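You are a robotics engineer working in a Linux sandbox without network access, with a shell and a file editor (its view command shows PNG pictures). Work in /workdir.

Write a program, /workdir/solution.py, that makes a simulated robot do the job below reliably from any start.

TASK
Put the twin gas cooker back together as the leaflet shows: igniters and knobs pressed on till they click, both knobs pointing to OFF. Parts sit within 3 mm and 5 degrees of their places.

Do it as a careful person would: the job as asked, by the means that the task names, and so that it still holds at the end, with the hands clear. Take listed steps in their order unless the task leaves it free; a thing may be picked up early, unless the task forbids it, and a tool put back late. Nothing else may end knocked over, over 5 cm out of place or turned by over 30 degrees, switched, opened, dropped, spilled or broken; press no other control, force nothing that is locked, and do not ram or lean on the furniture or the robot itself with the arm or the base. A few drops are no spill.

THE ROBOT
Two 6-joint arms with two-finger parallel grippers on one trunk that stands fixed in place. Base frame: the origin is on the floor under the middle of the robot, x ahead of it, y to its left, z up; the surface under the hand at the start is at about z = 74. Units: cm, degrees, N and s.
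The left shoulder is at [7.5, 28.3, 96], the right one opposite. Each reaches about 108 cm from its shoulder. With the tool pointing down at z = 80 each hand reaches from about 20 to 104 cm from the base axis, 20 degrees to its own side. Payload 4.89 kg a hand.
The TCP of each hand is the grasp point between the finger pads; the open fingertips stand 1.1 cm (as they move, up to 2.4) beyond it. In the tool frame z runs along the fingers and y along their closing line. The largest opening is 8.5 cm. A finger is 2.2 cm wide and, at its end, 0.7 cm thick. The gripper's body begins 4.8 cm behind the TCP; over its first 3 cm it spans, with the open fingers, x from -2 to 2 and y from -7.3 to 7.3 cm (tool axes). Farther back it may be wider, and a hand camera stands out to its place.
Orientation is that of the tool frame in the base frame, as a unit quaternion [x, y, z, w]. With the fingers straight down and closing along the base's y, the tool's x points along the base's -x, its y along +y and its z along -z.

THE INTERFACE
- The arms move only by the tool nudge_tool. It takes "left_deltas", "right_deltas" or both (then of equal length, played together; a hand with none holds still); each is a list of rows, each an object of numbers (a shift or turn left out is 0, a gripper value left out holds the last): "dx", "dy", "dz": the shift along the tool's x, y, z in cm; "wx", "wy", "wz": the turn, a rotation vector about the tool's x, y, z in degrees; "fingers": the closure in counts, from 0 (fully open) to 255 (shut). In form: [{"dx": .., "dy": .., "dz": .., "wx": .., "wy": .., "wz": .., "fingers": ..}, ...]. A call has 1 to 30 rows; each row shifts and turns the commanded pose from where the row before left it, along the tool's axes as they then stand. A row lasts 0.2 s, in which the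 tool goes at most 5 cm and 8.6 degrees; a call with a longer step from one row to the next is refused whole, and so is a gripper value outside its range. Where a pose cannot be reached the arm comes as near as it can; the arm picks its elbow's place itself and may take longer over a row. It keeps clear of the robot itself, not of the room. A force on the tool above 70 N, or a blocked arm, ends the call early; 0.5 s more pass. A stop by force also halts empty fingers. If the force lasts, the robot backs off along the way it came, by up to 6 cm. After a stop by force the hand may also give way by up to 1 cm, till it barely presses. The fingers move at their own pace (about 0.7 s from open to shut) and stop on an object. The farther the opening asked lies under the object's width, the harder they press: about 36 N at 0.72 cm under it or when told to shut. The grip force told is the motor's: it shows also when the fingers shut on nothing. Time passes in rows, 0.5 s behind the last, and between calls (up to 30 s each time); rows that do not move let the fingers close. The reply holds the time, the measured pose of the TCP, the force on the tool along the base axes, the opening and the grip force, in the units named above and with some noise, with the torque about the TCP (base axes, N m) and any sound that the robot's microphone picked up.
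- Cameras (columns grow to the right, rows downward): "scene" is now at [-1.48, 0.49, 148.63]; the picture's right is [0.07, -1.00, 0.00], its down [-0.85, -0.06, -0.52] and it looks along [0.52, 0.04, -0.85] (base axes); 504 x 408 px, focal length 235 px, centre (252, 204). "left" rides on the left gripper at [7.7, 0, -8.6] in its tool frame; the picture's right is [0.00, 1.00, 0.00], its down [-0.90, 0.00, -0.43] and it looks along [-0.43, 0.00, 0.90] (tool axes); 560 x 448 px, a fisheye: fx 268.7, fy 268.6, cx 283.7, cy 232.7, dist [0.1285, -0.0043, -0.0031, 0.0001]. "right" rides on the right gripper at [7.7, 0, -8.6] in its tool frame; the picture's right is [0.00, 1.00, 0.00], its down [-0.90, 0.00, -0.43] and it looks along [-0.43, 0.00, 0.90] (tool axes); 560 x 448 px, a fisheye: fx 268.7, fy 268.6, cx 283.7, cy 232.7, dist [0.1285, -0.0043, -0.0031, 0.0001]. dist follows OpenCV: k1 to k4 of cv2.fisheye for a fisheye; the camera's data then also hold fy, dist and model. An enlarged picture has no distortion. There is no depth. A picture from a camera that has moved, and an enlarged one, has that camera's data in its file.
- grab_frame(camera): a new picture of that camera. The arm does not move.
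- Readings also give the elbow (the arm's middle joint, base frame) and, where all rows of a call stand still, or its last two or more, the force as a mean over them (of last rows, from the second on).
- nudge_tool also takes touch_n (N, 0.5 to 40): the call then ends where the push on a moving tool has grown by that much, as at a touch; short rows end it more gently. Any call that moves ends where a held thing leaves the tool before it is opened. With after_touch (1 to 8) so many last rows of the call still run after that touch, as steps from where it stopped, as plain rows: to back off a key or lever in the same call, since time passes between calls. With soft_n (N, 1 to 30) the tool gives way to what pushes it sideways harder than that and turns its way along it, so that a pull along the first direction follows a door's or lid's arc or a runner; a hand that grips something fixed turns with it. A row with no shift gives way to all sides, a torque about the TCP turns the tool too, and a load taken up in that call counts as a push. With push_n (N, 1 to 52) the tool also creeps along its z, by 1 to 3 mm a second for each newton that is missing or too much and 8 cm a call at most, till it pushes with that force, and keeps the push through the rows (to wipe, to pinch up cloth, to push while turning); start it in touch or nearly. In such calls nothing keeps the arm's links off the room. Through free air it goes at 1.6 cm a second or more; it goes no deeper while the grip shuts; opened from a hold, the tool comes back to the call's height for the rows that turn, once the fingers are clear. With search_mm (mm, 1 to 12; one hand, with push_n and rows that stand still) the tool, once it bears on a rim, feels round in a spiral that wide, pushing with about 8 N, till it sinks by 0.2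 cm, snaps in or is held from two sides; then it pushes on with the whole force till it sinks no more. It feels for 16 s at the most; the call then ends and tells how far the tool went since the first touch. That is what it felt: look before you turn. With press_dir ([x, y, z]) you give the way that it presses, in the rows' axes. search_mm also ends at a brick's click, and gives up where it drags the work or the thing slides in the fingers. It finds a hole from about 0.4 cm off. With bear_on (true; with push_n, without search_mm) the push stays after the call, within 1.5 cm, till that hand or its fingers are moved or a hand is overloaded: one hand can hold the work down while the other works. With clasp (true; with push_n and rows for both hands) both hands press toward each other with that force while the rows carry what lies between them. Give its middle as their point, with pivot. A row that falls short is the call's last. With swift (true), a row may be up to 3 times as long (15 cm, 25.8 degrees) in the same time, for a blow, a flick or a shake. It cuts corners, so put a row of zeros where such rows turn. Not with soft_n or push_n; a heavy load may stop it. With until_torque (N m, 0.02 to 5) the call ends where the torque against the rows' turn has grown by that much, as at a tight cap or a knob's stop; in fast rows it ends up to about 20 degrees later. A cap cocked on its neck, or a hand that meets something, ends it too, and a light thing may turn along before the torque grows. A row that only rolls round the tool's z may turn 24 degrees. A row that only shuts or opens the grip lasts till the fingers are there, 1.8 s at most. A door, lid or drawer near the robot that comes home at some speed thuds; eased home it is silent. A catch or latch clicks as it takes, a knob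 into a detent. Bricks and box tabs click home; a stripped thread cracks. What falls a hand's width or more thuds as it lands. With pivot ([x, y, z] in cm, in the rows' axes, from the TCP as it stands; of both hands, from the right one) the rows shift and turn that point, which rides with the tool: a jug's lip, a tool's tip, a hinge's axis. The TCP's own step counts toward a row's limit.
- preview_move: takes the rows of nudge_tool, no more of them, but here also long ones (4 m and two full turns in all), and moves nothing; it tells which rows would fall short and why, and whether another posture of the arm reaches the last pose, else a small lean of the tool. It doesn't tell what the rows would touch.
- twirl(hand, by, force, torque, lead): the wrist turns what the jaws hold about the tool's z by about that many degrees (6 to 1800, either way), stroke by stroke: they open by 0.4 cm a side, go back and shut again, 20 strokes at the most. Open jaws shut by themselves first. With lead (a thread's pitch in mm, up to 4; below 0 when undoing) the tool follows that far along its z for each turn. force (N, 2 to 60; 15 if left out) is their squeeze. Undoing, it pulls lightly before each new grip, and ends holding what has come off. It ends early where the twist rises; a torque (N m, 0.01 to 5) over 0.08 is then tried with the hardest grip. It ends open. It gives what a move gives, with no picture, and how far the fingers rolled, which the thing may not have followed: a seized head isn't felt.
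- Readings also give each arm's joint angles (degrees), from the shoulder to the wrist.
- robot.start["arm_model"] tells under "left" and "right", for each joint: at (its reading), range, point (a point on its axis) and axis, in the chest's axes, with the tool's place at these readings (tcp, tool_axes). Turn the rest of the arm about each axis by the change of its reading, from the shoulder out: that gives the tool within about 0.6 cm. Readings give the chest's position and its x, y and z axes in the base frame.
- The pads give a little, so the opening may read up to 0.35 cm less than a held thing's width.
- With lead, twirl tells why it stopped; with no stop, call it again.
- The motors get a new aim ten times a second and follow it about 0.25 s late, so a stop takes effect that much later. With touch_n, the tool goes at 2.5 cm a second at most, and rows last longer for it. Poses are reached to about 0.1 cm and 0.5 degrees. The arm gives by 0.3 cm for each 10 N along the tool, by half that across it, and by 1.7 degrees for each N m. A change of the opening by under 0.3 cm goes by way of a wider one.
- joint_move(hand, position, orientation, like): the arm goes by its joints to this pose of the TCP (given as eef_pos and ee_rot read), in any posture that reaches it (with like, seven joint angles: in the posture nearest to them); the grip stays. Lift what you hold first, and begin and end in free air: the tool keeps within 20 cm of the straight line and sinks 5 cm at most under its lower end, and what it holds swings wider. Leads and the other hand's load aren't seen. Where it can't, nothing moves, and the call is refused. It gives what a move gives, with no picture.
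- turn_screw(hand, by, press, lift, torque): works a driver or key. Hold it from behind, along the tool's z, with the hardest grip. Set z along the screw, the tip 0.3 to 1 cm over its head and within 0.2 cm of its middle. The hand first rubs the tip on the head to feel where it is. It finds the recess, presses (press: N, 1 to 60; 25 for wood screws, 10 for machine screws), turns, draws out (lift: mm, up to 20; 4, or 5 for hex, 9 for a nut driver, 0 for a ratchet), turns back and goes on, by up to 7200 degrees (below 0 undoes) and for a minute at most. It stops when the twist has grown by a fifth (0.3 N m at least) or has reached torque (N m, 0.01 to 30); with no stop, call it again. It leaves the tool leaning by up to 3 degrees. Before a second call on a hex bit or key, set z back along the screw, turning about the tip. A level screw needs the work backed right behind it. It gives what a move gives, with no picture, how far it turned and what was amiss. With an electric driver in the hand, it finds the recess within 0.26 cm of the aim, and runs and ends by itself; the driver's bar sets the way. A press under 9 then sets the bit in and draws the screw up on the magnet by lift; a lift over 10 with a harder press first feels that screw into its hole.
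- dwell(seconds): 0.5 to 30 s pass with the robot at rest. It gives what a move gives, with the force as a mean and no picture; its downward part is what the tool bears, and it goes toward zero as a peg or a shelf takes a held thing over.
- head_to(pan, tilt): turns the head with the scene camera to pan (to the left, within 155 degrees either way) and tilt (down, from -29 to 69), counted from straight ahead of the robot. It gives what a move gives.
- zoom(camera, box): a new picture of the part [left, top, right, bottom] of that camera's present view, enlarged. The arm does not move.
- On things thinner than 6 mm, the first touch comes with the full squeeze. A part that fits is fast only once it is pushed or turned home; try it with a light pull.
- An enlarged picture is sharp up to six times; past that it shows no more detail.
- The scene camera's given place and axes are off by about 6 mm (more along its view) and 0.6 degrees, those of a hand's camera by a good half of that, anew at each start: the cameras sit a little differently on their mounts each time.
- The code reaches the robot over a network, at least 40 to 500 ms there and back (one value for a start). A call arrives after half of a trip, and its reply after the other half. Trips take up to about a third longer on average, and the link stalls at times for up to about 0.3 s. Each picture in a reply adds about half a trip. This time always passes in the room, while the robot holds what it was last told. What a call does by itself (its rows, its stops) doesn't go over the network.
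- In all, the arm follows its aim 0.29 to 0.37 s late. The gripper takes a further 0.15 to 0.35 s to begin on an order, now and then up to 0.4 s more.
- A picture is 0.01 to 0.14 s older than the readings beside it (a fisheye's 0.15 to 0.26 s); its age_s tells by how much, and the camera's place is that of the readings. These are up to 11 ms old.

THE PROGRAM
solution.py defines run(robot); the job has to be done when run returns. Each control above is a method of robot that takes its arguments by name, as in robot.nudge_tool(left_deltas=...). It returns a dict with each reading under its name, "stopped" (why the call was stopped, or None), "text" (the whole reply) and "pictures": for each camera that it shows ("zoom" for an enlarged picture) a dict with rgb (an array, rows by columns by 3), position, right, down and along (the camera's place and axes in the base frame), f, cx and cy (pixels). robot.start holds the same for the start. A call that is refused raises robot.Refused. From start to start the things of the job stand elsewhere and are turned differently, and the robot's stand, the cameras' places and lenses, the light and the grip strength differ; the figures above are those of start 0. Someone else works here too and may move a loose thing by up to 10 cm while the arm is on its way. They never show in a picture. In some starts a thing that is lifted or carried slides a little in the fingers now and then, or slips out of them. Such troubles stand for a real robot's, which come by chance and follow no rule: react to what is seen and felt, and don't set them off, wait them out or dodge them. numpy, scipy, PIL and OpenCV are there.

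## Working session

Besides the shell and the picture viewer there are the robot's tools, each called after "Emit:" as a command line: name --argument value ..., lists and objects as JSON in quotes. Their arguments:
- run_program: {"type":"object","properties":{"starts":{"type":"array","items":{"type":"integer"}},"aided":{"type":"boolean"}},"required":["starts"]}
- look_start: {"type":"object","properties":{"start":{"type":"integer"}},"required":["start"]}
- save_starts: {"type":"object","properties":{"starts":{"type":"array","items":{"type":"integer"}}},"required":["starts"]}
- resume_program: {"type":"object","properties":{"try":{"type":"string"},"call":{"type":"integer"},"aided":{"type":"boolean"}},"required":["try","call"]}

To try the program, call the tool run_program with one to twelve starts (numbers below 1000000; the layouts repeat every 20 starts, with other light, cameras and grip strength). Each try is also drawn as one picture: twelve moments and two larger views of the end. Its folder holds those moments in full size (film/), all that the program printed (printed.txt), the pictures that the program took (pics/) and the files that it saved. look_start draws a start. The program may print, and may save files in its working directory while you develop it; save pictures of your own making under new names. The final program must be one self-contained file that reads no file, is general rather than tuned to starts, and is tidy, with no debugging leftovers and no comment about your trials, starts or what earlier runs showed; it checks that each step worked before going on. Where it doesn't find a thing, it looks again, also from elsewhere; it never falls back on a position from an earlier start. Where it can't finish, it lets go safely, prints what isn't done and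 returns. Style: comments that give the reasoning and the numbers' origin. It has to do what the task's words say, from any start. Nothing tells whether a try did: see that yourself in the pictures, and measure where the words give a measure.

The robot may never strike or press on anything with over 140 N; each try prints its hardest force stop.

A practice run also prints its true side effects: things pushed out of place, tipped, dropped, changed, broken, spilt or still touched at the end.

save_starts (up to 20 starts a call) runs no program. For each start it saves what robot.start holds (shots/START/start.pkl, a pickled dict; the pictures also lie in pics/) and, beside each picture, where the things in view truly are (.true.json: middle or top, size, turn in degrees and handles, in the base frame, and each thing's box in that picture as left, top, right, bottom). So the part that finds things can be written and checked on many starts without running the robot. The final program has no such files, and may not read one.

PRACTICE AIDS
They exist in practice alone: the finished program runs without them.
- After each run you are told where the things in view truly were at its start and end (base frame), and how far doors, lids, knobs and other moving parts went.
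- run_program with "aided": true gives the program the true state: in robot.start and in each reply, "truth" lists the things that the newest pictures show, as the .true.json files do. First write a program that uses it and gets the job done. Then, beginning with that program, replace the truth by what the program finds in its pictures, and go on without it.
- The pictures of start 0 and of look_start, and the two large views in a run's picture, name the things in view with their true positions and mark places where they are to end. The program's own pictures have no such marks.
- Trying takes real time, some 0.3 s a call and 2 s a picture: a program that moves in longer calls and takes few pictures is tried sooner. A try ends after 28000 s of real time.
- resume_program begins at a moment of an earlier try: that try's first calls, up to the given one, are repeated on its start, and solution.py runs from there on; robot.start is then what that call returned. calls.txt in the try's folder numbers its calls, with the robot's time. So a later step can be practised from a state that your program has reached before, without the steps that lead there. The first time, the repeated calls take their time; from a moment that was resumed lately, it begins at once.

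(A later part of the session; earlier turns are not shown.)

```bash
cd /workdir/dev; ls -la; wc -l *.py; cat eng.py
```

```text
total 144
drwxr-xr-x 2 agent agent  4096 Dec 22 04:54 .
drwxr-xr-x 7 agent agent  4096 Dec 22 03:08 ..
-rw-r--r-- 1 agent agent  5208 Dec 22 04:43 arm.py
-rw-r--r-- 1 agent agent  1886 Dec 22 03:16 ba1.py
-rw-r--r-- 1 agent agent  2279 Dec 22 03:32 ba2.py
-rw-r--r-- 1 agent agent  5929 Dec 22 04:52 cal.pkl
-rw-r--r-- 1 agent agent  5929 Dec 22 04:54 cal2.pkl
-rw-r--r-- 1 agent agent  1268 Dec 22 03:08 e1.py
-rw-r--r-- 1 agent agent  2065 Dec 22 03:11 e2.py
-rw-r--r-- 1 agent agent  1681 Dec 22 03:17 e3.py
-rw-r--r-- 1 agent agent  2867 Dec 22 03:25 e4.py
-rw-r--r-- 1 agent agent   926 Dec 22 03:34 e5.py
-rw-r--r-- 1 agent agent  1387 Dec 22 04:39 e6.py
-rw-r--r-- 1 agent agent  7401 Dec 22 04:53 eng.py
-rw-r--r-- 1 agent agent  3240 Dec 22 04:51 fit.py
-rw-r--r-- 1 agent agent  1755 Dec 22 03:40 g1.py
-rw-r--r-- 1 agent agent 12899 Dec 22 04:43 job0.py
-rw-r--r-- 1 agent agent  2971 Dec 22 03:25 lib0.py
-rw-r--r-- 1 agent agent   527 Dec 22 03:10 mont.py
-rw-r--r-- 1 agent agent  2856 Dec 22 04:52 parts0.py
-rw-r--r-- 1 agent agent  1265 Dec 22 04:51 t1.py
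-rw-r--r-- 1 agent agent   327 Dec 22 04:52 t2.py
-rw-r--r-- 1 agent agent  2390 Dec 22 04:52 t3.py
-rw-r--r-- 1 agent agent   441 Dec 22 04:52 t4.py
-rw-r--r-- 1 agent agent  3298 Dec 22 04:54 t5.py
-rw-r--r-- 1 agent agent  1103 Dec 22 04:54 t6.py
-rw-r--r-- 1 agent agent   318 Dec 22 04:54 t7.py
-rw-r--r-- 1 agent agent  2225 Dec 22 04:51 ut.py
-rw-r--r-- 1 agent agent  1054 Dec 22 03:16 vis0.py
  123 arm.py
   42 ba1.py
   49 ba2.py
   30 e1.py
   43 e2.py
   26 e3.py
   45 e4.py
   17 e5.py
   22 e6.py
  138 eng.py
   68 fit.py
   25 g1.py
  191 job0.py
   58 lib0.py
   12 mont.py
   29 parts0.py
   18 t1.py
    7 t2.py
   35 t3.py
   10 t4.py
   45 t5.py
   16 t6.py
    8 t7.py
   36 ut.py
   23 vis0.py
 1116 total
import cv2
import numpy as np
from scipy.ndimage import gaussian_filter, map_coordinates, maximum_filter
from scipy.spatial.transform import Rotation
UP = np.array([0.0, 0.0, 1.0])
def turn(x=0.0, y=0.0, z=0.0):
    return Rotation.from_rotvec([x, y, z], degrees=True).as_matrix()
def rotvec(R):
    return Rotation.from_matrix(R).as_rotvec(degrees=True)
def unit(v):
    return v / np.maximum(np.linalg.norm(v, axis=-1, keepdims=True), 1e-9)
class Pose:
    def __init__(self, p=(0, 0, 0), R=None):
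        self.p = np.array(p, float)
        self.R = np.eye(3) if R is None else R
    def __matmul__(self, other):
        return Pose(self(other.p), self.R @ other.R)
    def __call__(self, points):
        return np.asarray(points) @ self.R.T + self.p
    def inv(self):
        return Pose(-self.p @ self.R, self.R.T)
    def raised(self, dz):
        return Pose(self.p + dz * UP, self.R)
LENS = Pose([7.66, 0, -8.57], np.array([[0, 1, 0], [-0.9024, 0, -0.4309], [-0.4309, 0, 0.9024]]).T)
def tip_depth(width):
    return 1.1 + 0.942 * (np.sqrt(5.7 ** 2 - (width / 2 - 0.5) ** 2) - 4.3)
def through_boxes(points, eye, boxes):
    d = eye - points
    d = np.where(np.abs(d) < 1e-9, 1e-9, d)
    hit = np.zeros(points.shape[:-1], bool)
    for low, high in boxes:
        a, b = (low - points) / d, (high - points) / d
        hit |= np.maximum(np.minimum(a, b).max(-1), 0) < np.minimum(np.maximum(a, b).min(-1), 1)
    return hit
def gripper_boxes(width):
    tip, gap = tip_depth(width), width / 2
    right = [((-1.15, gap + 0.02, tip - 4), (1.15, gap + 0.85, tip + 0.05)),
             ((-1.15, gap + 0.02, tip - 4), (1.15, gap + 1.5, tip - 0.6)),
             ((-2.0, gap - 0.1, -8), (2.0, gap + 3.0, tip - 3.6)),
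             ((-2.0, 0, -8), (2.0, 7.3, tip - 5.8))]
    left = [((a[0], -b[1], a[2]), (b[0], -a[1], b[2])) for a, b in right]
    return [(np.array(a), np.array(b)) for a, b in right + left]
class View:
    def __init__(self, picture, camera, tool=None, width=None):
        self.rgb = picture['rgb'].astype(np.float32)
        self.camera, self.tool, self.width = camera, tool, width
        self.f = np.array([picture['f'], picture.get('fy', picture['f'])])
        self.dist = picture.get('dist')
        self.centre = np.array([picture['cx'], picture['cy']]) - (0.5 if self.dist is None else 0.0)
        self.zoom = max(1.0, (self.f[0] / 270) ** 0.5)
        self.fields = {}
    def pixels(self, q):
        if self.dist is None:
            return q[..., :2] / np.maximum(q[..., 2:], 1e-3) * self.f + self.centre
        r = np.hypot(q[..., 0], q[..., 1]) + 1e-9
        t = np.arctan2(r, q[..., 2])
        bent = t * np.polyval([*self.dist[::-1], 1], t * t)
        return q[..., :2] * (bent / r)[..., None] * self.f + self.centre
    def project(self, points):
        return self.pixels(self.camera.inv()(points))
    def shows(self, points):
        px = self.project(points)
        ok = np.all((px > 2) & (px < np.array(self.rgb.shape[1::-1]) - 3), -1)
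        if self.tool is not None:
            back = self.tool.inv()
            ok &= ~through_boxes(back(points), back(self.camera.p), gripper_boxes(self.width))
        return ok
    def sample(self, image, px):
        xy = px.reshape(-1, 2).astype(np.float32)
        pad = -len(xy) % 1024
        xy = np.pad(xy, ((0, pad), (0, 0))).reshape(-1, 1024, 2)
        out = cv2.remap(image, xy, None, cv2.INTER_LINEAR, borderMode=cv2.BORDER_REPLICATE)
        return out.reshape(-1, image.shape[2])[:px.size // 2].reshape(*px.shape[:-1], -1)
    def field(self, blur):
        if blur not in self.fields:
            im = cv2.GaussianBlur(np.sqrt(self.rgb + 4), (0, 0), blur)
            gx, gy = (cv2.Sobel(im, cv2.CV_32F, *d, scale=1 / 8) for d in ((1, 0), (0, 1)))
            self.fields[blur] = np.dstack([(gx * gx - gy * gy).sum(2), (2 * gx * gy).sum(2), (gx * gx + gy * gy).sum(2)])
        return self.fields[blur]
class Shape:
    def __init__(self, tubes, rims, lines=(), boxes=()):
        self.tubes, self.rims, self.lines = tubes, rims, lines
        self.boxes = [(np.array(a), np.array(b)) for a, b in boxes]
    def hidden(self, points, eye):
        hit = through_boxes(points, eye, self.boxes)
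        d = eye - points
        dz = np.where(np.abs(d[:, 2]) < 1e-9, 1e-9, d[:, 2])
        for x, y, inner, outer, z0, z1 in self.tubes:
            o = points[:, :2] - (x, y)
            ends = (np.array([[z0 + 0.02], [z1 - 0.02]]) - points[:, 2]) / dz
            t0, t1 = np.maximum(ends.min(0), 0), np.minimum(ends.max(0), 1)
            nearest = np.clip(-(o * d[:, :2]).sum(1) / ((d[:, :2] ** 2).sum(1) + 1e-9), t0, t1)
            r0, r1, rn = (np.linalg.norm(o + t[:, None] * d[:, :2], axis=1) for t in (t0, t1, nearest))
            hit |= (t0 < t1) & (rn < outer - 0.02) & (np.maximum(r0, r1) > inner + 0.02)
        return hit
    def distance(self, points):
        best = np.inf
        for low, high in self.boxes:
            best = min(best, np.linalg.norm(np.maximum(np.maximum(low - points, points - high), 0), axis=1).min())
        for x, y, inner, outer, z0, z1 in self.tubes:
            r, z = np.hypot(points[:, 0] - x, points[:, 1] - y), points[:, 2]
            best = min(best, np.hypot(r - np.clip(r, inner, outer), z - np.clip(z, z0, z1)).min())
        return best
    def outline(self, eye, spacing=0.2):
        points, along = [], []
        for x, y, r, z in self.rims:
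            a = np.linspace(0, 2 * np.pi, int(np.clip(2 * np.pi * r / spacing, 16, 96)), endpoint=False)
            points.append(np.c_[x + r * np.cos(a), y + r * np.sin(a), np.full(len(a), z)])
            along.append(np.c_[-np.sin(a), np.cos(a), 0 * a])
        lines = list(self.lines)
        for x, y, _, r, z0, z1 in self.tubes:
            far = np.hypot(eye[0] - x, eye[1] - y)
            if far > 1.2 * r:
                for a in np.arctan2(eye[1] - y, eye[0] - x) + np.array([1, -1]) * np.arccos(r / far):
                    lines.append([(x + r * np.cos(a), y + r * np.sin(a), z) for z in (z0, z1)])
        for a, b in np.array(lines, float).reshape(-1, 2, 3):
            n = int(np.clip(np.linalg.norm(np.cross(b - a, unit(eye - a))) / spacing, 0, 24))
            points.append(a + (np.arange(n)[:, None] + 0.5) / max(n, 1) * (b - a))
            along.append(np.tile(unit(b - a), (n, 1)))
        points, along = np.vstack(points), np.vstack(along)
        keep = ~self.hidden(points, eye)
        return points[keep], along[keep]
def normals(view, points, along):
    px = view.project(points)
    t = unit(view.project(points + 0.01 * along) - px)
    return px, np.stack([-t[..., 1], t[..., 0]], -1)
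def strength(view, px, n, blur):
    a, b, total = np.moveaxis(view.sample(view.field(blur), px), -1, 0)
    return a * (n[..., 0] ** 2 - n[..., 1] ** 2) + b * 2 * n[..., 0] * n[..., 1], total
def edge_offsets(view, px, n, reach, blur=1.0):
    steps = np.arange(-reach - 0.5, reach + 0.51, 0.5)
    s, _ = strength(view, px[:, None] + steps[:, None] * n[:, None], n[:, None], blur)
    s = np.sqrt(np.maximum(s, 0))
    peak = (s[:, 1:-1] >= s[:, :-2]) & (s[:, 1:-1] > s[:, 2:])
    worth = peak * s[:, 1:-1] * np.exp(-0.5 * (steps[1:-1] / (0.6 * reach)) ** 2)
    k, i = worth.argmax(1) + 1, np.arange(len(px))
    a, b, c = s[i, k - 1], s[i, k], s[i, k + 1]
    return steps[k] + 0.25 * (a - c) / np.minimum(a - 2 * b + c, -1e-9), np.where(worth.max(1) > 0, b, 0)
```

```bash
cd /workdir/dev; cat fit.py; cat parts0.py
```

```text
def shifted(pose, x, about=(0, 0, 0)):
    """The pose, moved by x: a shift in cm and a turn in degrees about a point, all in its own axes."""
    R = turn(*x[3:6])
    return pose @ Pose(x[:3] + about - R @ about, R)


def seen_outline(view, shape, pose, others=()):
    eye = view.camera.p
    spacing = 3 * np.linalg.norm(eye - pose.p) / view.f[0]
    points, along = shape.outline(pose.inv()(eye), spacing)
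    keep = view.shows(pose(points))
    for other, at in others:
        keep &= ~other.hidden((at.inv() @ pose)(points), at.inv()(eye))
    return points[keep], along[keep]


def agreement(view, points, along, blur=1.0):
    px, n = normals(view, points, along)
    s, total = strength(view, px, n, blur)
    return s / (total + 0.004 / blur ** 2)


def refine(shape, pose, views, spread, reaches=(6, 4, 3, 2, 1.5), others=(), about=(0, 0, 0), log=None):
    spread = np.r_[spread, np.zeros(12 - len(spread))]
    free, x = np.flatnonzero(spread), np.zeros(12)
    for reach in reaches:
        rows, gaps, weights = [], [], []
        for view in views:
            def project(x, points):
                return view.pixels((shifted(view.camera, x[6:]).inv() @ shifted(pose, x, about))(points))
            points, along = seen_outline(view, shape, shifted(pose, x, about), others)
            if not len(points):
                continue
            px = project(x, points)
            t = unit(project(x, points + 0.01 * along) - px)
            n = np.c_[-t[:, 1], t[:, 0]]
            gap, power = edge_offsets(view, px, n, reach * view.zoom, 0.7 * view.zoom)
            rows.append(np.array([((project(x + 0.01 * np.eye(12)[i], points) - px) * n).sum(1) * 100 for i in free]).T / view.zoom)
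            gaps.append(gap / view.zoom)
            weights.append(power ** 2 / (power ** 2 + (0.12 / view.zoom) ** 2))
            if log is not None and reach == reaches[-1]: log.append((view, points, px, n, gap, weights[-1]))
        if not rows:
            break
        J, gap, weight = np.vstack(rows), np.concatenate(gaps), np.concatenate(weights)
        step = np.zeros(len(free))
        for scale in reach * np.array([0.6, 0.4, 0.3, 0.3]):
            w = weight / (1 + ((gap - J @ step) / scale) ** 2) ** 2 / 4
            step = np.linalg.solve(J.T @ (w[:, None] * J) + np.diag(spread[free] ** -2), J.T @ (w * gap) - x[free] / spread[free] ** 2)
        x[free] += step
    return shifted(pose, x, about), x[6:]


def sweep(view, shape, pose, shifts, blur=1.5, others=()):
    """How well the outline agrees with the picture when the shape is moved by each of the shifts."""
    points, along = seen_outline(view, shape, pose, others)
    if len(points) < 8:
        return np.zeros(len(shifts))
    pick = np.linspace(0, len(points) - 1, min(len(points), 150)).astype(int)
    points, along = pose(points[pick]), along[pick] @ pose.R.T
    _, n = normals(view, points, along)
    s, total = strength(view, view.project(points + shifts[:, None]), n, blur)
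    return (s / (total + 0.004 / blur ** 2)).mean(1)


def grid(reach_x, reach_y, step):
    x, y = np.meshgrid(*(step * np.arange(-round(r / step), round(r / step) + 1) for r in (reach_x, reach_y)))
    return np.c_[x.ravel(), y.ravel(), np.zeros(x.size)]

def lathe(tubes, rims, **more):
    return Shape([(0, 0, *t) for t in tubes], [(0, 0, *r) for r in rims], **more)
def loop(*corners):
    return list(zip(corners, corners[1:] + corners[:1]))
class Kind:
    def __init__(self, name, shape, radius, height, grip, tips, seat, lead, wall=0.0, push=6):
        self.__dict__.update(locals())
IGNITER = Kind('spark igniter', lathe([(0, .75, 0, .95), (0, .6, .95, 2.4), (0, .1, 2.6, 3.1)], [(.75, 0), (.75, .95), (.6, 2.35), (.46, 2.6)]), .75, 3.1, 1.5, .5, (0, 4.7, 0), .9, push=12)
BASE = Kind('burner base', lathe([(.93, 2.6, 0, 1.75), (.93, 1.46, 1.75, 2.38)], [(2.6, 0), (2.6, 1.75), (1.46, 2.38), (.93, 2.38)]), 2.6, 2.4, 5.2, .5, (0, 9, 0), 1.4)
RING = Kind('flame ring', lathe([(1.54, 2.4, 0, 1.1), (1.54, 1.95, 1.1, 1.7)], [(2.4, 0), (2.4, 1.1), (1.95, 1.7), (1.54, 1.7)]), 2.4, 1.7, 4.8, .2, (0, 9, 1.8), .6)
CAP = Kind('burner cap', lathe([(0, 2.7, 0, .86)], [(2.7, 0), (2.7, .86)]), 2.7, 1.15, 5.4, .15, (0, 9, 2.9), .6)
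GUARD = Kind('wind guard', lathe([(6.48, 6.64, 0, 5.2)], [(6.48, 5.2), (6.64, 5.2), (6.64, 0)]), 6.64, 5.2, .3, 3.0, (0, 9, 0), .5, wall=6.6, push=5)
PAN = Kind('crepe pan', lathe([(7.64, 8, .7, 2.5), (0, 8, .7, 1.25), (0, 6.3, 0, .7)], [(8, 2.5), (7.64, 2.5), (8, .7), (6.3, 0)]), 8, 2.5, .5, 1.3, (0, 9, 4.5), .7, wall=7.78, push=5)
KNOB = Kind('gas knob', lathe([(0, 1.7, 0, .85)], [(1.7, 0), (1.7, .85), (1.56, 1.2)], boxes=[((-1.5, -.5, .85), (1.5, .5, 2.6))]), 1.7, 2.6, 1.0, 1.4, (-11.3, 9, .2), .75, push=12)
ORDER = [IGNITER, BASE, RING, CAP, GUARD, PAN, KNOB]
COOKER = Shape([t for s in (1, -1) for t in ((0, 9 * s, 0, .85, 0, 1.35), (0, 4.7 * s, 0, .23, 0, .85), (-11.3, 9 * s, 0, .28, 0, .95), (0, 9 * s, 5.85, 6.17, 0, .46))],
  [r for s in (1, -1) for r in ((0, 9 * s, .85, 1.35), (0, 9 * s, .85, 0), (-11.3, 9 * s, .7, .1), (0, 9 * s, 5.85, .46), (0, 9 * s, 6.17, .46), (0, 9 * s, 6.35, 0), (0, 9 * s, 5.85, 0))],
  lines=loop((-15, -18, 0), (9, -18, 0), (9, 18, 0), (-15, 18, 0)), boxes=[((-14.95, -17.95, -5), (8.95, 17.95, -0.05))])
LEAFLET_FACE = Shape([], [], lines=loop((0, -21, 0), (13.35, -21, 26.5), (13.35, 21, 26.5), (0, 21, 0)))
LEAFLET = Shape([], [], boxes=[((13.35 * k / 8, -21, 0), (19.3, 21, 26.5 * (k + 1) / 8)) for k in range(8)])
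def hull(width):
    tip, gap = tip_depth(width), width / 2
    finger = [(x, gap + y, tip - z) for x in (-1.1, 0, 1.1) for y, z in ((0, 0), (.8, 0), (1.4, 1), (1.5, 2.5))]
    links = [(x, y, z) for x in (-2, 0, 2) for y, z in ((gap + 1, tip - 4), (gap + 3, tip - 4), (6.3 + gap / 4, -6))]
    camera = [(x, y, z) for x in (-6, 6.3, 8.2, 10) for y in (0, 1.6) for z in (-8.2, -11.5)]
    wrist = [(r * np.cos(a), r * np.sin(a), z) for r, z in ((3.8, -4.8), (4, -12), (6, -20)) for a in np.arange(7) * np.pi / 6]
    half = np.array(finger + links + camera + wrist)
    return np.vstack([half, half * (1, -1, 1)])
```

```bash
cd /workdir/dev; cat arm.py; cat job0.py
```

```text
# ---------------------------------------------------------------- the arms

DOWN = np.diag([-1.0, 1.0, -1.0])  # fingers down, closing along the base's y


def wrap(angle):
    return (angle + 180) % 360 - 180


def heading(R):
    """The turn of a tool or part about the vertical, read from its y axis."""
    return np.degrees(np.arctan2(-R[0, 1], R[1, 1]))


def blend(a, b, t):
    """The pose a fraction t of the way from a to b."""
    return Pose(a.p + t * (b.p - a.p), a.R @ turn(*t * rotvec(a.R.T @ b.R)))


def counts(width):
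    """The closure for an opening: 255 counts span the 8.5 cm."""
    return int(np.clip(round(255 - 30 * width), 0, 255))


class Arm:
    def __init__(self, robot, name):
        self.robot, self.name = robot, name
        self.reply = robot.start
        self.aim, self.samples = self.tool, 1
        self.mount = Pose()
        model = robot.start['arm_model'][name]
        self.base = np.array(model['point'][0][:2]) + robot.start['chest position'][:2]
        self.side = np.sign(self.base[1])
        # The wrist stands to one side of the plane in which the arm bends.
        self.offset = (np.array(model['tcp']) - model['point'][0]) @ model['axis'][1]

    def reading(self, key):
        return self.reply[f'{self.name}_{key}']

    @property
    def tool(self):
        return Pose(self.reading('eef_pos'), Rotation.from_quat(self.reading('ee_rot')).as_matrix())

    @property
    def width(self):
        return self.reading('width')

    def azimuth(self, p):
        d = p[:2] - self.base
        return np.degrees(np.arctan2(d[1], d[0]) - np.arcsin(np.clip(self.offset / np.linalg.norm(d), -1, 1)))

    def roll(self, tool):
        """The last joint's angle at a tool pose; it has 175 degrees either way."""
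        return wrap(heading(tool.R) - self.azimuth(tool.p))

    def reaches(self, tool):
        """Stretched out, the links bring the wrist 92 cm from the arm's base."""
        wrist = tool([0, 0, -14.2])
        return 28.5 < np.linalg.norm(wrist[:2] - self.base) < 89 and abs(self.roll(tool)) < 168

    def can_follow(self, goals):
        poses = self.path(goals, Pose(), 1000, 60)
        return 'fall short' not in self.robot.preview_move(**{f'{self.name}_deltas': self.rows(poses)})['text']

    def send(self, rows, **options):
        """Plays rows; tells whether they all ran."""
        self.reply = self.robot.nudge_tool(**{f'{self.name}_deltas': rows}, **options)
        whole = not self.reply['stopped'] and 'out of reach' not in self.reply['text']
        if not whole or 'push_n' in options or 'soft_n' in options:
            self.aim, self.samples = self.tool, 0
        return whole

    def rows(self, poses):
        rows = []
        for a, b in zip([self.aim] + poses, poses):
            step = a.inv() @ b
            rows.append(dict(zip(('dx', 'dy', 'dz', 'wx', 'wy', 'wz'), map(float, [*step.p, *rotvec(step.R)]))))
        return rows

    def path(self, goals, grasp, pace, twist=8.4):
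        """Tool poses, a row apart, that take the held frame through the goals on straight lines."""
        poses, a = [], self.aim
        for goal in goals:
            b = goal @ grasp.inv()
            # The wrist has to turn the way that keeps it off its stop, which may be the longer one.
            spin = self.roll(b) + self.azimuth(b.p) - self.roll(a) - self.azimuth(a.p)
            start, end = a @ grasp, Pose(goal.p, turn(z=-spin) @ goal.R)
            angle = abs(spin) + np.linalg.norm(rotvec(start.R.T @ end.R))
            length = np.linalg.norm(end.p - start.p) + np.radians(angle) * np.linalg.norm(grasp.p)
            # Easing in and out makes the middle rows 1.4 times as long as the mean.
            n = int(np.ceil(1.4 * max(length / pace, angle / twist, 0.01)))
            for t in np.arange(1, n + 1) / n:
                t -= 0.06 * np.sin(2 * np.pi * t)
                held = blend(start, end, t)
                poses.append(Pose(held.p, turn(z=spin * t) @ held.R) @ grasp.inv())
            a = b
        return poses

    def move(self, *goals, grasp=Pose(), pace=4.8, opening=None, **options):
        """Takes the tool, or the frame `grasp` that rides with it, through the goals."""
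        poses = self.path(goals, grasp, pace)
        poses += poses[-1:] * 2  # at rest for a moment, since a picture is up to 0.26 s old
        while poses:
            rows = self.rows(poses[:30])
            if opening is not None:
                rows[0]['fingers'], opening = counts(opening), None
            if not self.send(rows, **options):
                return False
            self.aim, poses = poses[:30][-1], poses[30:]
        # Rows add to the commanded pose, which no reading shows. Each move lands about 0.5 mm
        # from it, at random, so a running mean of the landings knows it better than the last one.
        self.samples = min(self.samples + 1, 4)
        self.aim = blend(self.aim, self.tool, 1 / self.samples)
        return True

    def set_fingers(self, opening):
        self.send([{'fingers': counts(opening)}])

    def press(self, force, rows=4, **options):
        """Pushes straight down."""
        self.send([{'dz': 0.0}] * rows, push_n=force, **options)

import json
from PIL import Image
class Part:
    def __init__(self, kind, pose):
        self.kind, self.pose = kind, pose
class GiveUp(Exception):
    pass
class Job:
    def __init__(self, robot):
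        self.robot = robot
        self.arms = [Arm(robot, 'left'), Arm(robot, 'right')]
        self.loose, self.seated = [], {}
        self.known = {}; self.n = 0; self.logf = open('log.txt', 'w')
    # ---- aided senses
    def log(self, arm, tag):
        L = arm.reply; h = arm.name
        extra = [l for l in L['text'].split('\n') if not l.startswith(('left_', 'right_', 'left joints', 'right joints', 'chest', 'head', 'time_s', 'stopped'))]
        print(tag, h[0], 't', L['time_s'], L[h + '_eef_pos'], 'yaw %.0f' % heading(arm.tool.R), 'F', L[h + '_contact_force'], 'T', L[h + '_torque'], 'w', L[h + '_width'], L[h + '_gripper_force'], (L['stopped'] or '')[:80], extra, file=self.logf, flush=True)
    def pic(self, arm, name, at=None, half=90):
        if at is None: r = self.robot.grab_frame(camera=arm.name); p = r['pictures'][arm.name]
        else:
            q = (arm.tool @ LENS).inv()(at); t = np.arctan2(np.hypot(*q[:2]), q[2]); c = np.array([283.7, 232.7]) + 268.7 * t * (1 + .1285 * t * t) * unit(q[:2])
            c = np.clip(c, half, np.array([560, 448]) - half)
            r = self.robot.zoom(camera=arm.name, box=[int(c[0] - half), int(c[1] - half), int(c[0] + half), int(c[1] + half)]); p = r['pictures']['zoom']
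        self.n += 1; name = '%03d_%s' % (self.n, name)
        Image.fromarray(p['rgb']).save(name + '.png')
        d = {k: (np.asarray(v).tolist() if k != 'model' else v) for k, v in p.items() if k != 'rgb'}
        d.update({arm.name + '_pos': arm.reading('eef_pos'), arm.name + '_rot': arm.reading('ee_rot'), 'hand': arm.name, 'width': arm.width, 'truth': r['truth']})
        json.dump(d, open(name + '.json', 'w')); self.truth = r['truth']
    def true_pose(self, kind, near, tag=''):
        ts = [t for t in self.truth if t['name'] == kind.name]
        if not ts: return None
        t = min(ts, key=lambda t: np.linalg.norm(np.array(t['centre'][:2]) - near[:2]))
        print('   truth', tag, t['centre'], t['yaw'], t['tilt'], t['foot_top_z'], file=self.logf, flush=True)
        self.t = t
        z = t['foot_top_z'][0] if t['tilt'] < 2 else t['centre'][2] - kind.height / 2
        return Pose([*t['centre'][:2], z], turn(z=t['yaw'] + 90 if kind is KNOB else 0))
    def survey(self):
        found = []
        for arm in self.arms:
            self.travel(arm, Pose(self.cooker([-1, 36 * arm.side, 31]), turn(y=10) @ DOWN), opening=8.5)
            self.pic(arm, 'survey')
            for t in self.truth:
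                for kind in ORDER:
                    if kind.name == t['name']:
                        p = self.true_pose(kind, np.array(t['centre']))
                        if all(q.kind is not kind or np.linalg.norm(q.pose.p - p.p) > 1 for q in found + list(self.seated.values())):
                            found.append(Part(kind, p)); found[-1].tilt = t['tilt']
        self.loose = found
    # ---- planning
    def clearance(self, points, but=None):
        things = [(COOKER, self.cooker), (LEAFLET, self.leaflet)]
        things += [(p.kind.shape, p.pose) for p in self.loose + list(self.seated.values()) if p is not but]
        return min(shape.distance(pose.inv()(points)) for shape, pose in things)
    def seat(self, kind, side):
        return self.cooker @ Pose(np.multiply(kind.seat, (1, side, 1)))
    def travel(self, arm, goal, held=None, grasp=Pose(), **options):
        start = arm.aim @ grasp
        body = grasp.inv()(hull(max(arm.width, options.get('opening') or 0)))
        if held:
            body = np.vstack([body, held.kind.shape.outline(1000 * -UP, 0.8)[0]])
        goals = [goal]
        near = [self.cooker.inv()(pose.p) for pose in (start, goal)]
        if max(near[0][0], near[1][0]) > 3 and np.linalg.norm((near[0] - near[1])[:2]) > 8:
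            goals = [Pose(self.cooker([min(q[0], 1), *q[1:]]), pose.R) for q, pose in zip(near, (start, goal))] + goals
        for z in np.arange(self.table + 2, self.table + 45, 0.5):
            route = [Pose([*pose.p[:2], max(pose.p[2], z)], pose.R) for pose in [start] + goals]
            points = np.vstack([blend(a, b, t)(body) for a, b in zip(route, route[1:]) for t in np.linspace(0, 1, 2 + int(np.linalg.norm(b.p - a.p) / 1.2 + np.linalg.norm(rotvec(a.R.T @ b.R)) / 10))])
            if self.clearance(points, held) > 1.2: break
        return arm.move(*route, goal, grasp=grasp, pace=3.5 if held else 4.8, **options)
    def park(self, arm):
        goal = Pose([45, 52 * arm.side, self.table + 32], DOWN)
        if np.linalg.norm(arm.aim.p - goal.p) > 3:
            self.travel(arm, goal)
    def lean(self, arm, kind):
        if kind is not PAN: return 0
        return np.degrees(np.arccos(min(0.8 * arm.grip / (3.9 * 7.8), 1)))
    def leaned(self, pose, grasp, angle, on_table=False):
        s = np.sign(grasp.inv().p[1])
        hinge = Pose([0, -6.5 * s, 0.7])
        new = pose @ hinge @ Pose(R=turn(x=s * angle)) @ hinge.inv()
        return new.raised(pose.p[2] - new([[0, -6.3 * s, 0], [0, -8 * s, .7]])[:, 2].min()) if on_table else new
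    def plan(self, part, side):
        kind, seat, plans = part.kind, self.seat(part.kind, side), []
        for flip, s in ([(0, 0), (180, 0)] if kind is KNOB else [(0, 1), (0, -1)] if kind.wall else [(0, 0)]):
            grasp = Pose([0, s * kind.wall, kind.tips + tip_depth(kind.grip)], turn(z=flip) @ DOWN).inv()
            for arm in self.arms:
                ends = []
                for pose, opening in ((part.pose, kind.grip + 1.6), (seat, kind.grip + .9)):
                    options = []
                    for yaw in [0] if kind is KNOB else range(-180, 180, 15):
                        frame = Pose(pose.p, pose.R @ turn(z=yaw))
                        tools = [self.leaned(frame, grasp, a) @ grasp.inv() for a in {0, self.lean(arm, kind)}]
                        if all(arm.reaches(t) for t in tools):
                            room = min(self.clearance(np.vstack([t(hull(opening)) for t in tools]), part), 1.5)
                            options.append((room - max(abs(arm.roll(t)) / 300 + abs(np.linalg.norm(t([0, 0, -14])[:2] - arm.base) - 55) / 100 for t in tools), frame, tools))
                    ends.append(sorted(options, key=lambda o: -o[0])[:4])
                plans += [(a[0] + b[0], arm, grasp, a[1], b[1], a[2], b[2]) for a in ends[0] for b in ends[1]]
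        for k, plan in enumerate(sorted(plans, key=lambda o: -o[0])[:30]):
            arm, a, b = plan[1], plan[5], plan[6]
            self.park(self.arms[arm is self.arms[0]])
            if arm.can_follow([a[0].raised(8), *a, a[-1].raised(12), b[-1].raised(5), *b[::-1]]):
                if k: print('plan', k)
                return plan[:5]
    def fit(self, kind, side):
        n = kind.name.split()[1]
        parts = [p for p in self.loose if p.kind is kind]
        if not parts:
            self.survey(); return False
        part = max(parts, key=lambda p: side * p.pose.p[1])
        if getattr(part, 'tilt', 0) > 12: raise GiveUp('tipped %s %s' % (n, part.tilt))
        plan = self.plan(part, side)
        if not plan: raise GiveUp('no plan')
        score, arm, grasp, pick, put = plan
        print('==', n, side, arm.name, 'score %.2f' % score, 'yaws %.0f %.0f' % (heading(pick.R), heading(put.R)), file=self.logf)
        self.park(self.arms[arm is self.arms[0]])
        self.travel(arm, pick.raised(kind.height - kind.tips + 3.5) @ grasp.inv(), opening=kind.grip + 1.6); self.log(arm, 'above')
        self.pic(arm, n + '_pre')
        seen = self.true_pose(kind, pick.p, 'pre')
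        if not seen or np.linalg.norm(seen.p - pick.p) > 1 or (kind is KNOB and abs(wrap(heading(seen.R) - heading(pick.R))) > 8):
            print('moved', n, seen and (seen.p - pick.p).round(1))
            if seen and np.linalg.norm(seen.p - pick.p) < 15: part.pose = seen; part.tilt = self.t['tilt']
            else: self.survey()
            return False
        pick = Pose(seen.p, seen.R if kind is KNOB else pick.R)
        arm.move(pick.raised(kind.height - kind.tips + .5), grasp=grasp)
        arm.move(pick, grasp=grasp, pace=.5, touch_n=5); self.log(arm, 'down')
        arm.set_fingers(0); self.log(arm, 'grip')
        if abs(arm.width - kind.grip) > 0.4 or arm.width < .1:
            print('bad grip', n, arm.width); arm.set_fingers(kind.grip + 1.6); self.survey(); return False
        grasp = arm.tool.inv() @ pick
        self.pic(arm, n + '_grip', pick([0, 0, kind.height / 2]), 200 if kind.wall else 90); self.true_pose(kind, pick.p, 'grip')
        if kind is PAN:
            s = np.sign(grasp.p[1]); pivot = Pose([0, 0, tip_depth(kind.grip) - .6])
            grasp = pivot @ Pose(R=turn(x=5.5 * s)) @ pivot.inv() @ grasp
        lean = self.lean(arm, kind); arc = np.linspace(0, lean, 1 + int(np.ceil(lean / 6)))
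        up = [self.leaned(pick, grasp, a, True) for a in arc]
        ok = arm.move(*up, up[-1].raised(2), grasp=grasp, pace=1.5); self.log(arm, 'lift %.0f' % lean); self.truth = arm.reply['truth']
        now = self.true_pose(kind, pick.p, 'lift')
        down = [self.leaned(put, grasp, a) for a in arc[::-1]]
        ok = ok and self.travel(arm, down[0].raised(kind.lead + 1.3), part, grasp); self.log(arm, 'over')
        if not ok or arm.width < max(kind.grip - .4, .1):
            arm.send([{'dz': 0}] * 5); self.log(arm, 'lost'); at = (arm.tool @ grasp).p
            self.pic(arm, n + '_lost'); self.survey()
            mine = min([p for p in self.loose if p.kind is kind], key=lambda p: np.linalg.norm(p.pose.p - at), default=None)
            print('LOST', n, 'from', pick.p.round(0), 'at', at.round(0), 'to', mine and (mine.pose.p.round(1), mine.tilt)); return False
        self.pic(arm, n + '_over'); self.pic(arm, n + '_overz', (arm.tool @ grasp)([0, 0, kind.height / 2]), 200 if kind.wall else 90)
        believed = arm.tool @ grasp; now = self.true_pose(kind, put.p, 'over'); now.p = np.array(self.t['centre']) - believed.R[:, 2] * kind.height / 2
        slide = arm.tool.R.T @ (now.p - believed.p)
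        if np.linalg.norm(slide) > .2 or self.t['tilt'] > 1: print('slide', n, slide.round(2), self.t['tilt'])
        grasp = arm.tool.inv() @ Pose(now.p, believed.R)
        if lean:
            arm.move(down[0].raised(.3), *down[:-1], grasp=grasp, pace=1.0, touch_n=10); self.log(arm, 'lowered'); self.truth = arm.reply['truth']; self.true_pose(kind, put.p, 'lowered'); self.true_pose(GUARD, put.p, 'guard')
        else: arm.move(put.raised(kind.lead + .4), grasp=grasp)
        gap = lambda: (arm.tool @ grasp).p[2] - put.p[2]
        down = [float(c) for c in -arm.tool.R[2]]
        arm.move(put.raised(-.4), grasp=grasp, pace=.3, touch_n=3); self.log(arm, 'touch %.2f' % gap())
        arm.press(kind.push, soft_n=2, press_dir=down); self.log(arm, 'push %.2f' % gap())
        if gap() > .25:
            arm.press(max(kind.push, 10), search_mm=4, press_dir=down); self.log(arm, 'search %.2f' % gap()); print('search', n, '%.2f' % gap())
        arm.set_fingers(kind.grip + .9); self.log(arm, 'open')
        arm.move(arm.tool.raised(kind.height - kind.tips + 3.5)); self.pic(arm, n + '_end')
        part.pose = self.true_pose(kind, put.p, 'end'); part.tilt = self.t['tilt']
        if np.linalg.norm(part.pose.p - put.p) > .3 or part.tilt > 2:
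            print('not seated', n, (part.pose.p - put.p).round(2), part.tilt)
            if kind is not PAN: return False
        self.loose.remove(part); self.seated[kind, side] = part
        return True
    def assemble(self):
        T = self.robot.start['truth']
        b = [t for t in T if t['name'] == 'cooker body'][0]; R = turn(z=b['yaw'] + 90)
        self.table = 74; self.cooker = Pose(np.array([*b['centre'][:2], 79]) + R @ (2, 0, 0), R)
        b = [t for t in T if t['name'] == 'leaflet']; self.leaflet = Pose([*b[0]['centre'][:2], 74] if b else self.cooker([20, 0, -5]))
        for arm in self.arms:
            arm.set_fingers(0); arm.grip = arm.reading('gripper_force'); print('grip', arm.grip)
        self.survey()
        for arm in self.arms if CAL else []:
            self.park(self.arms[arm is self.arms[0]])
            for k, (yaw, tilt, dy) in enumerate(((70, 10, -4), (0, 0, 0), (-70, 10, 4))):
                R = turn(z=yaw) @ turn(y=tilt) @ DOWN
                self.travel(arm, Pose(self.cooker([-7, dy, 0]) - 29 * R @ LENS.R[:, 2] - R @ LENS.p, R))
                self.pic(arm, 'cal', (arm.tool @ LENS)([0, -5, 25]), 160)
        for kind in TODO:
            for side in (-1, 1):
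                if not any(self.fit(kind, side) for _ in range(5)): raise GiveUp('attempts ' + kind.name)
def run(robot):
    job = Job(robot)
    try: job.assemble()
    except GiveUp as e: print('gave up', e)
    for arm in job.arms: job.park(arm)
```

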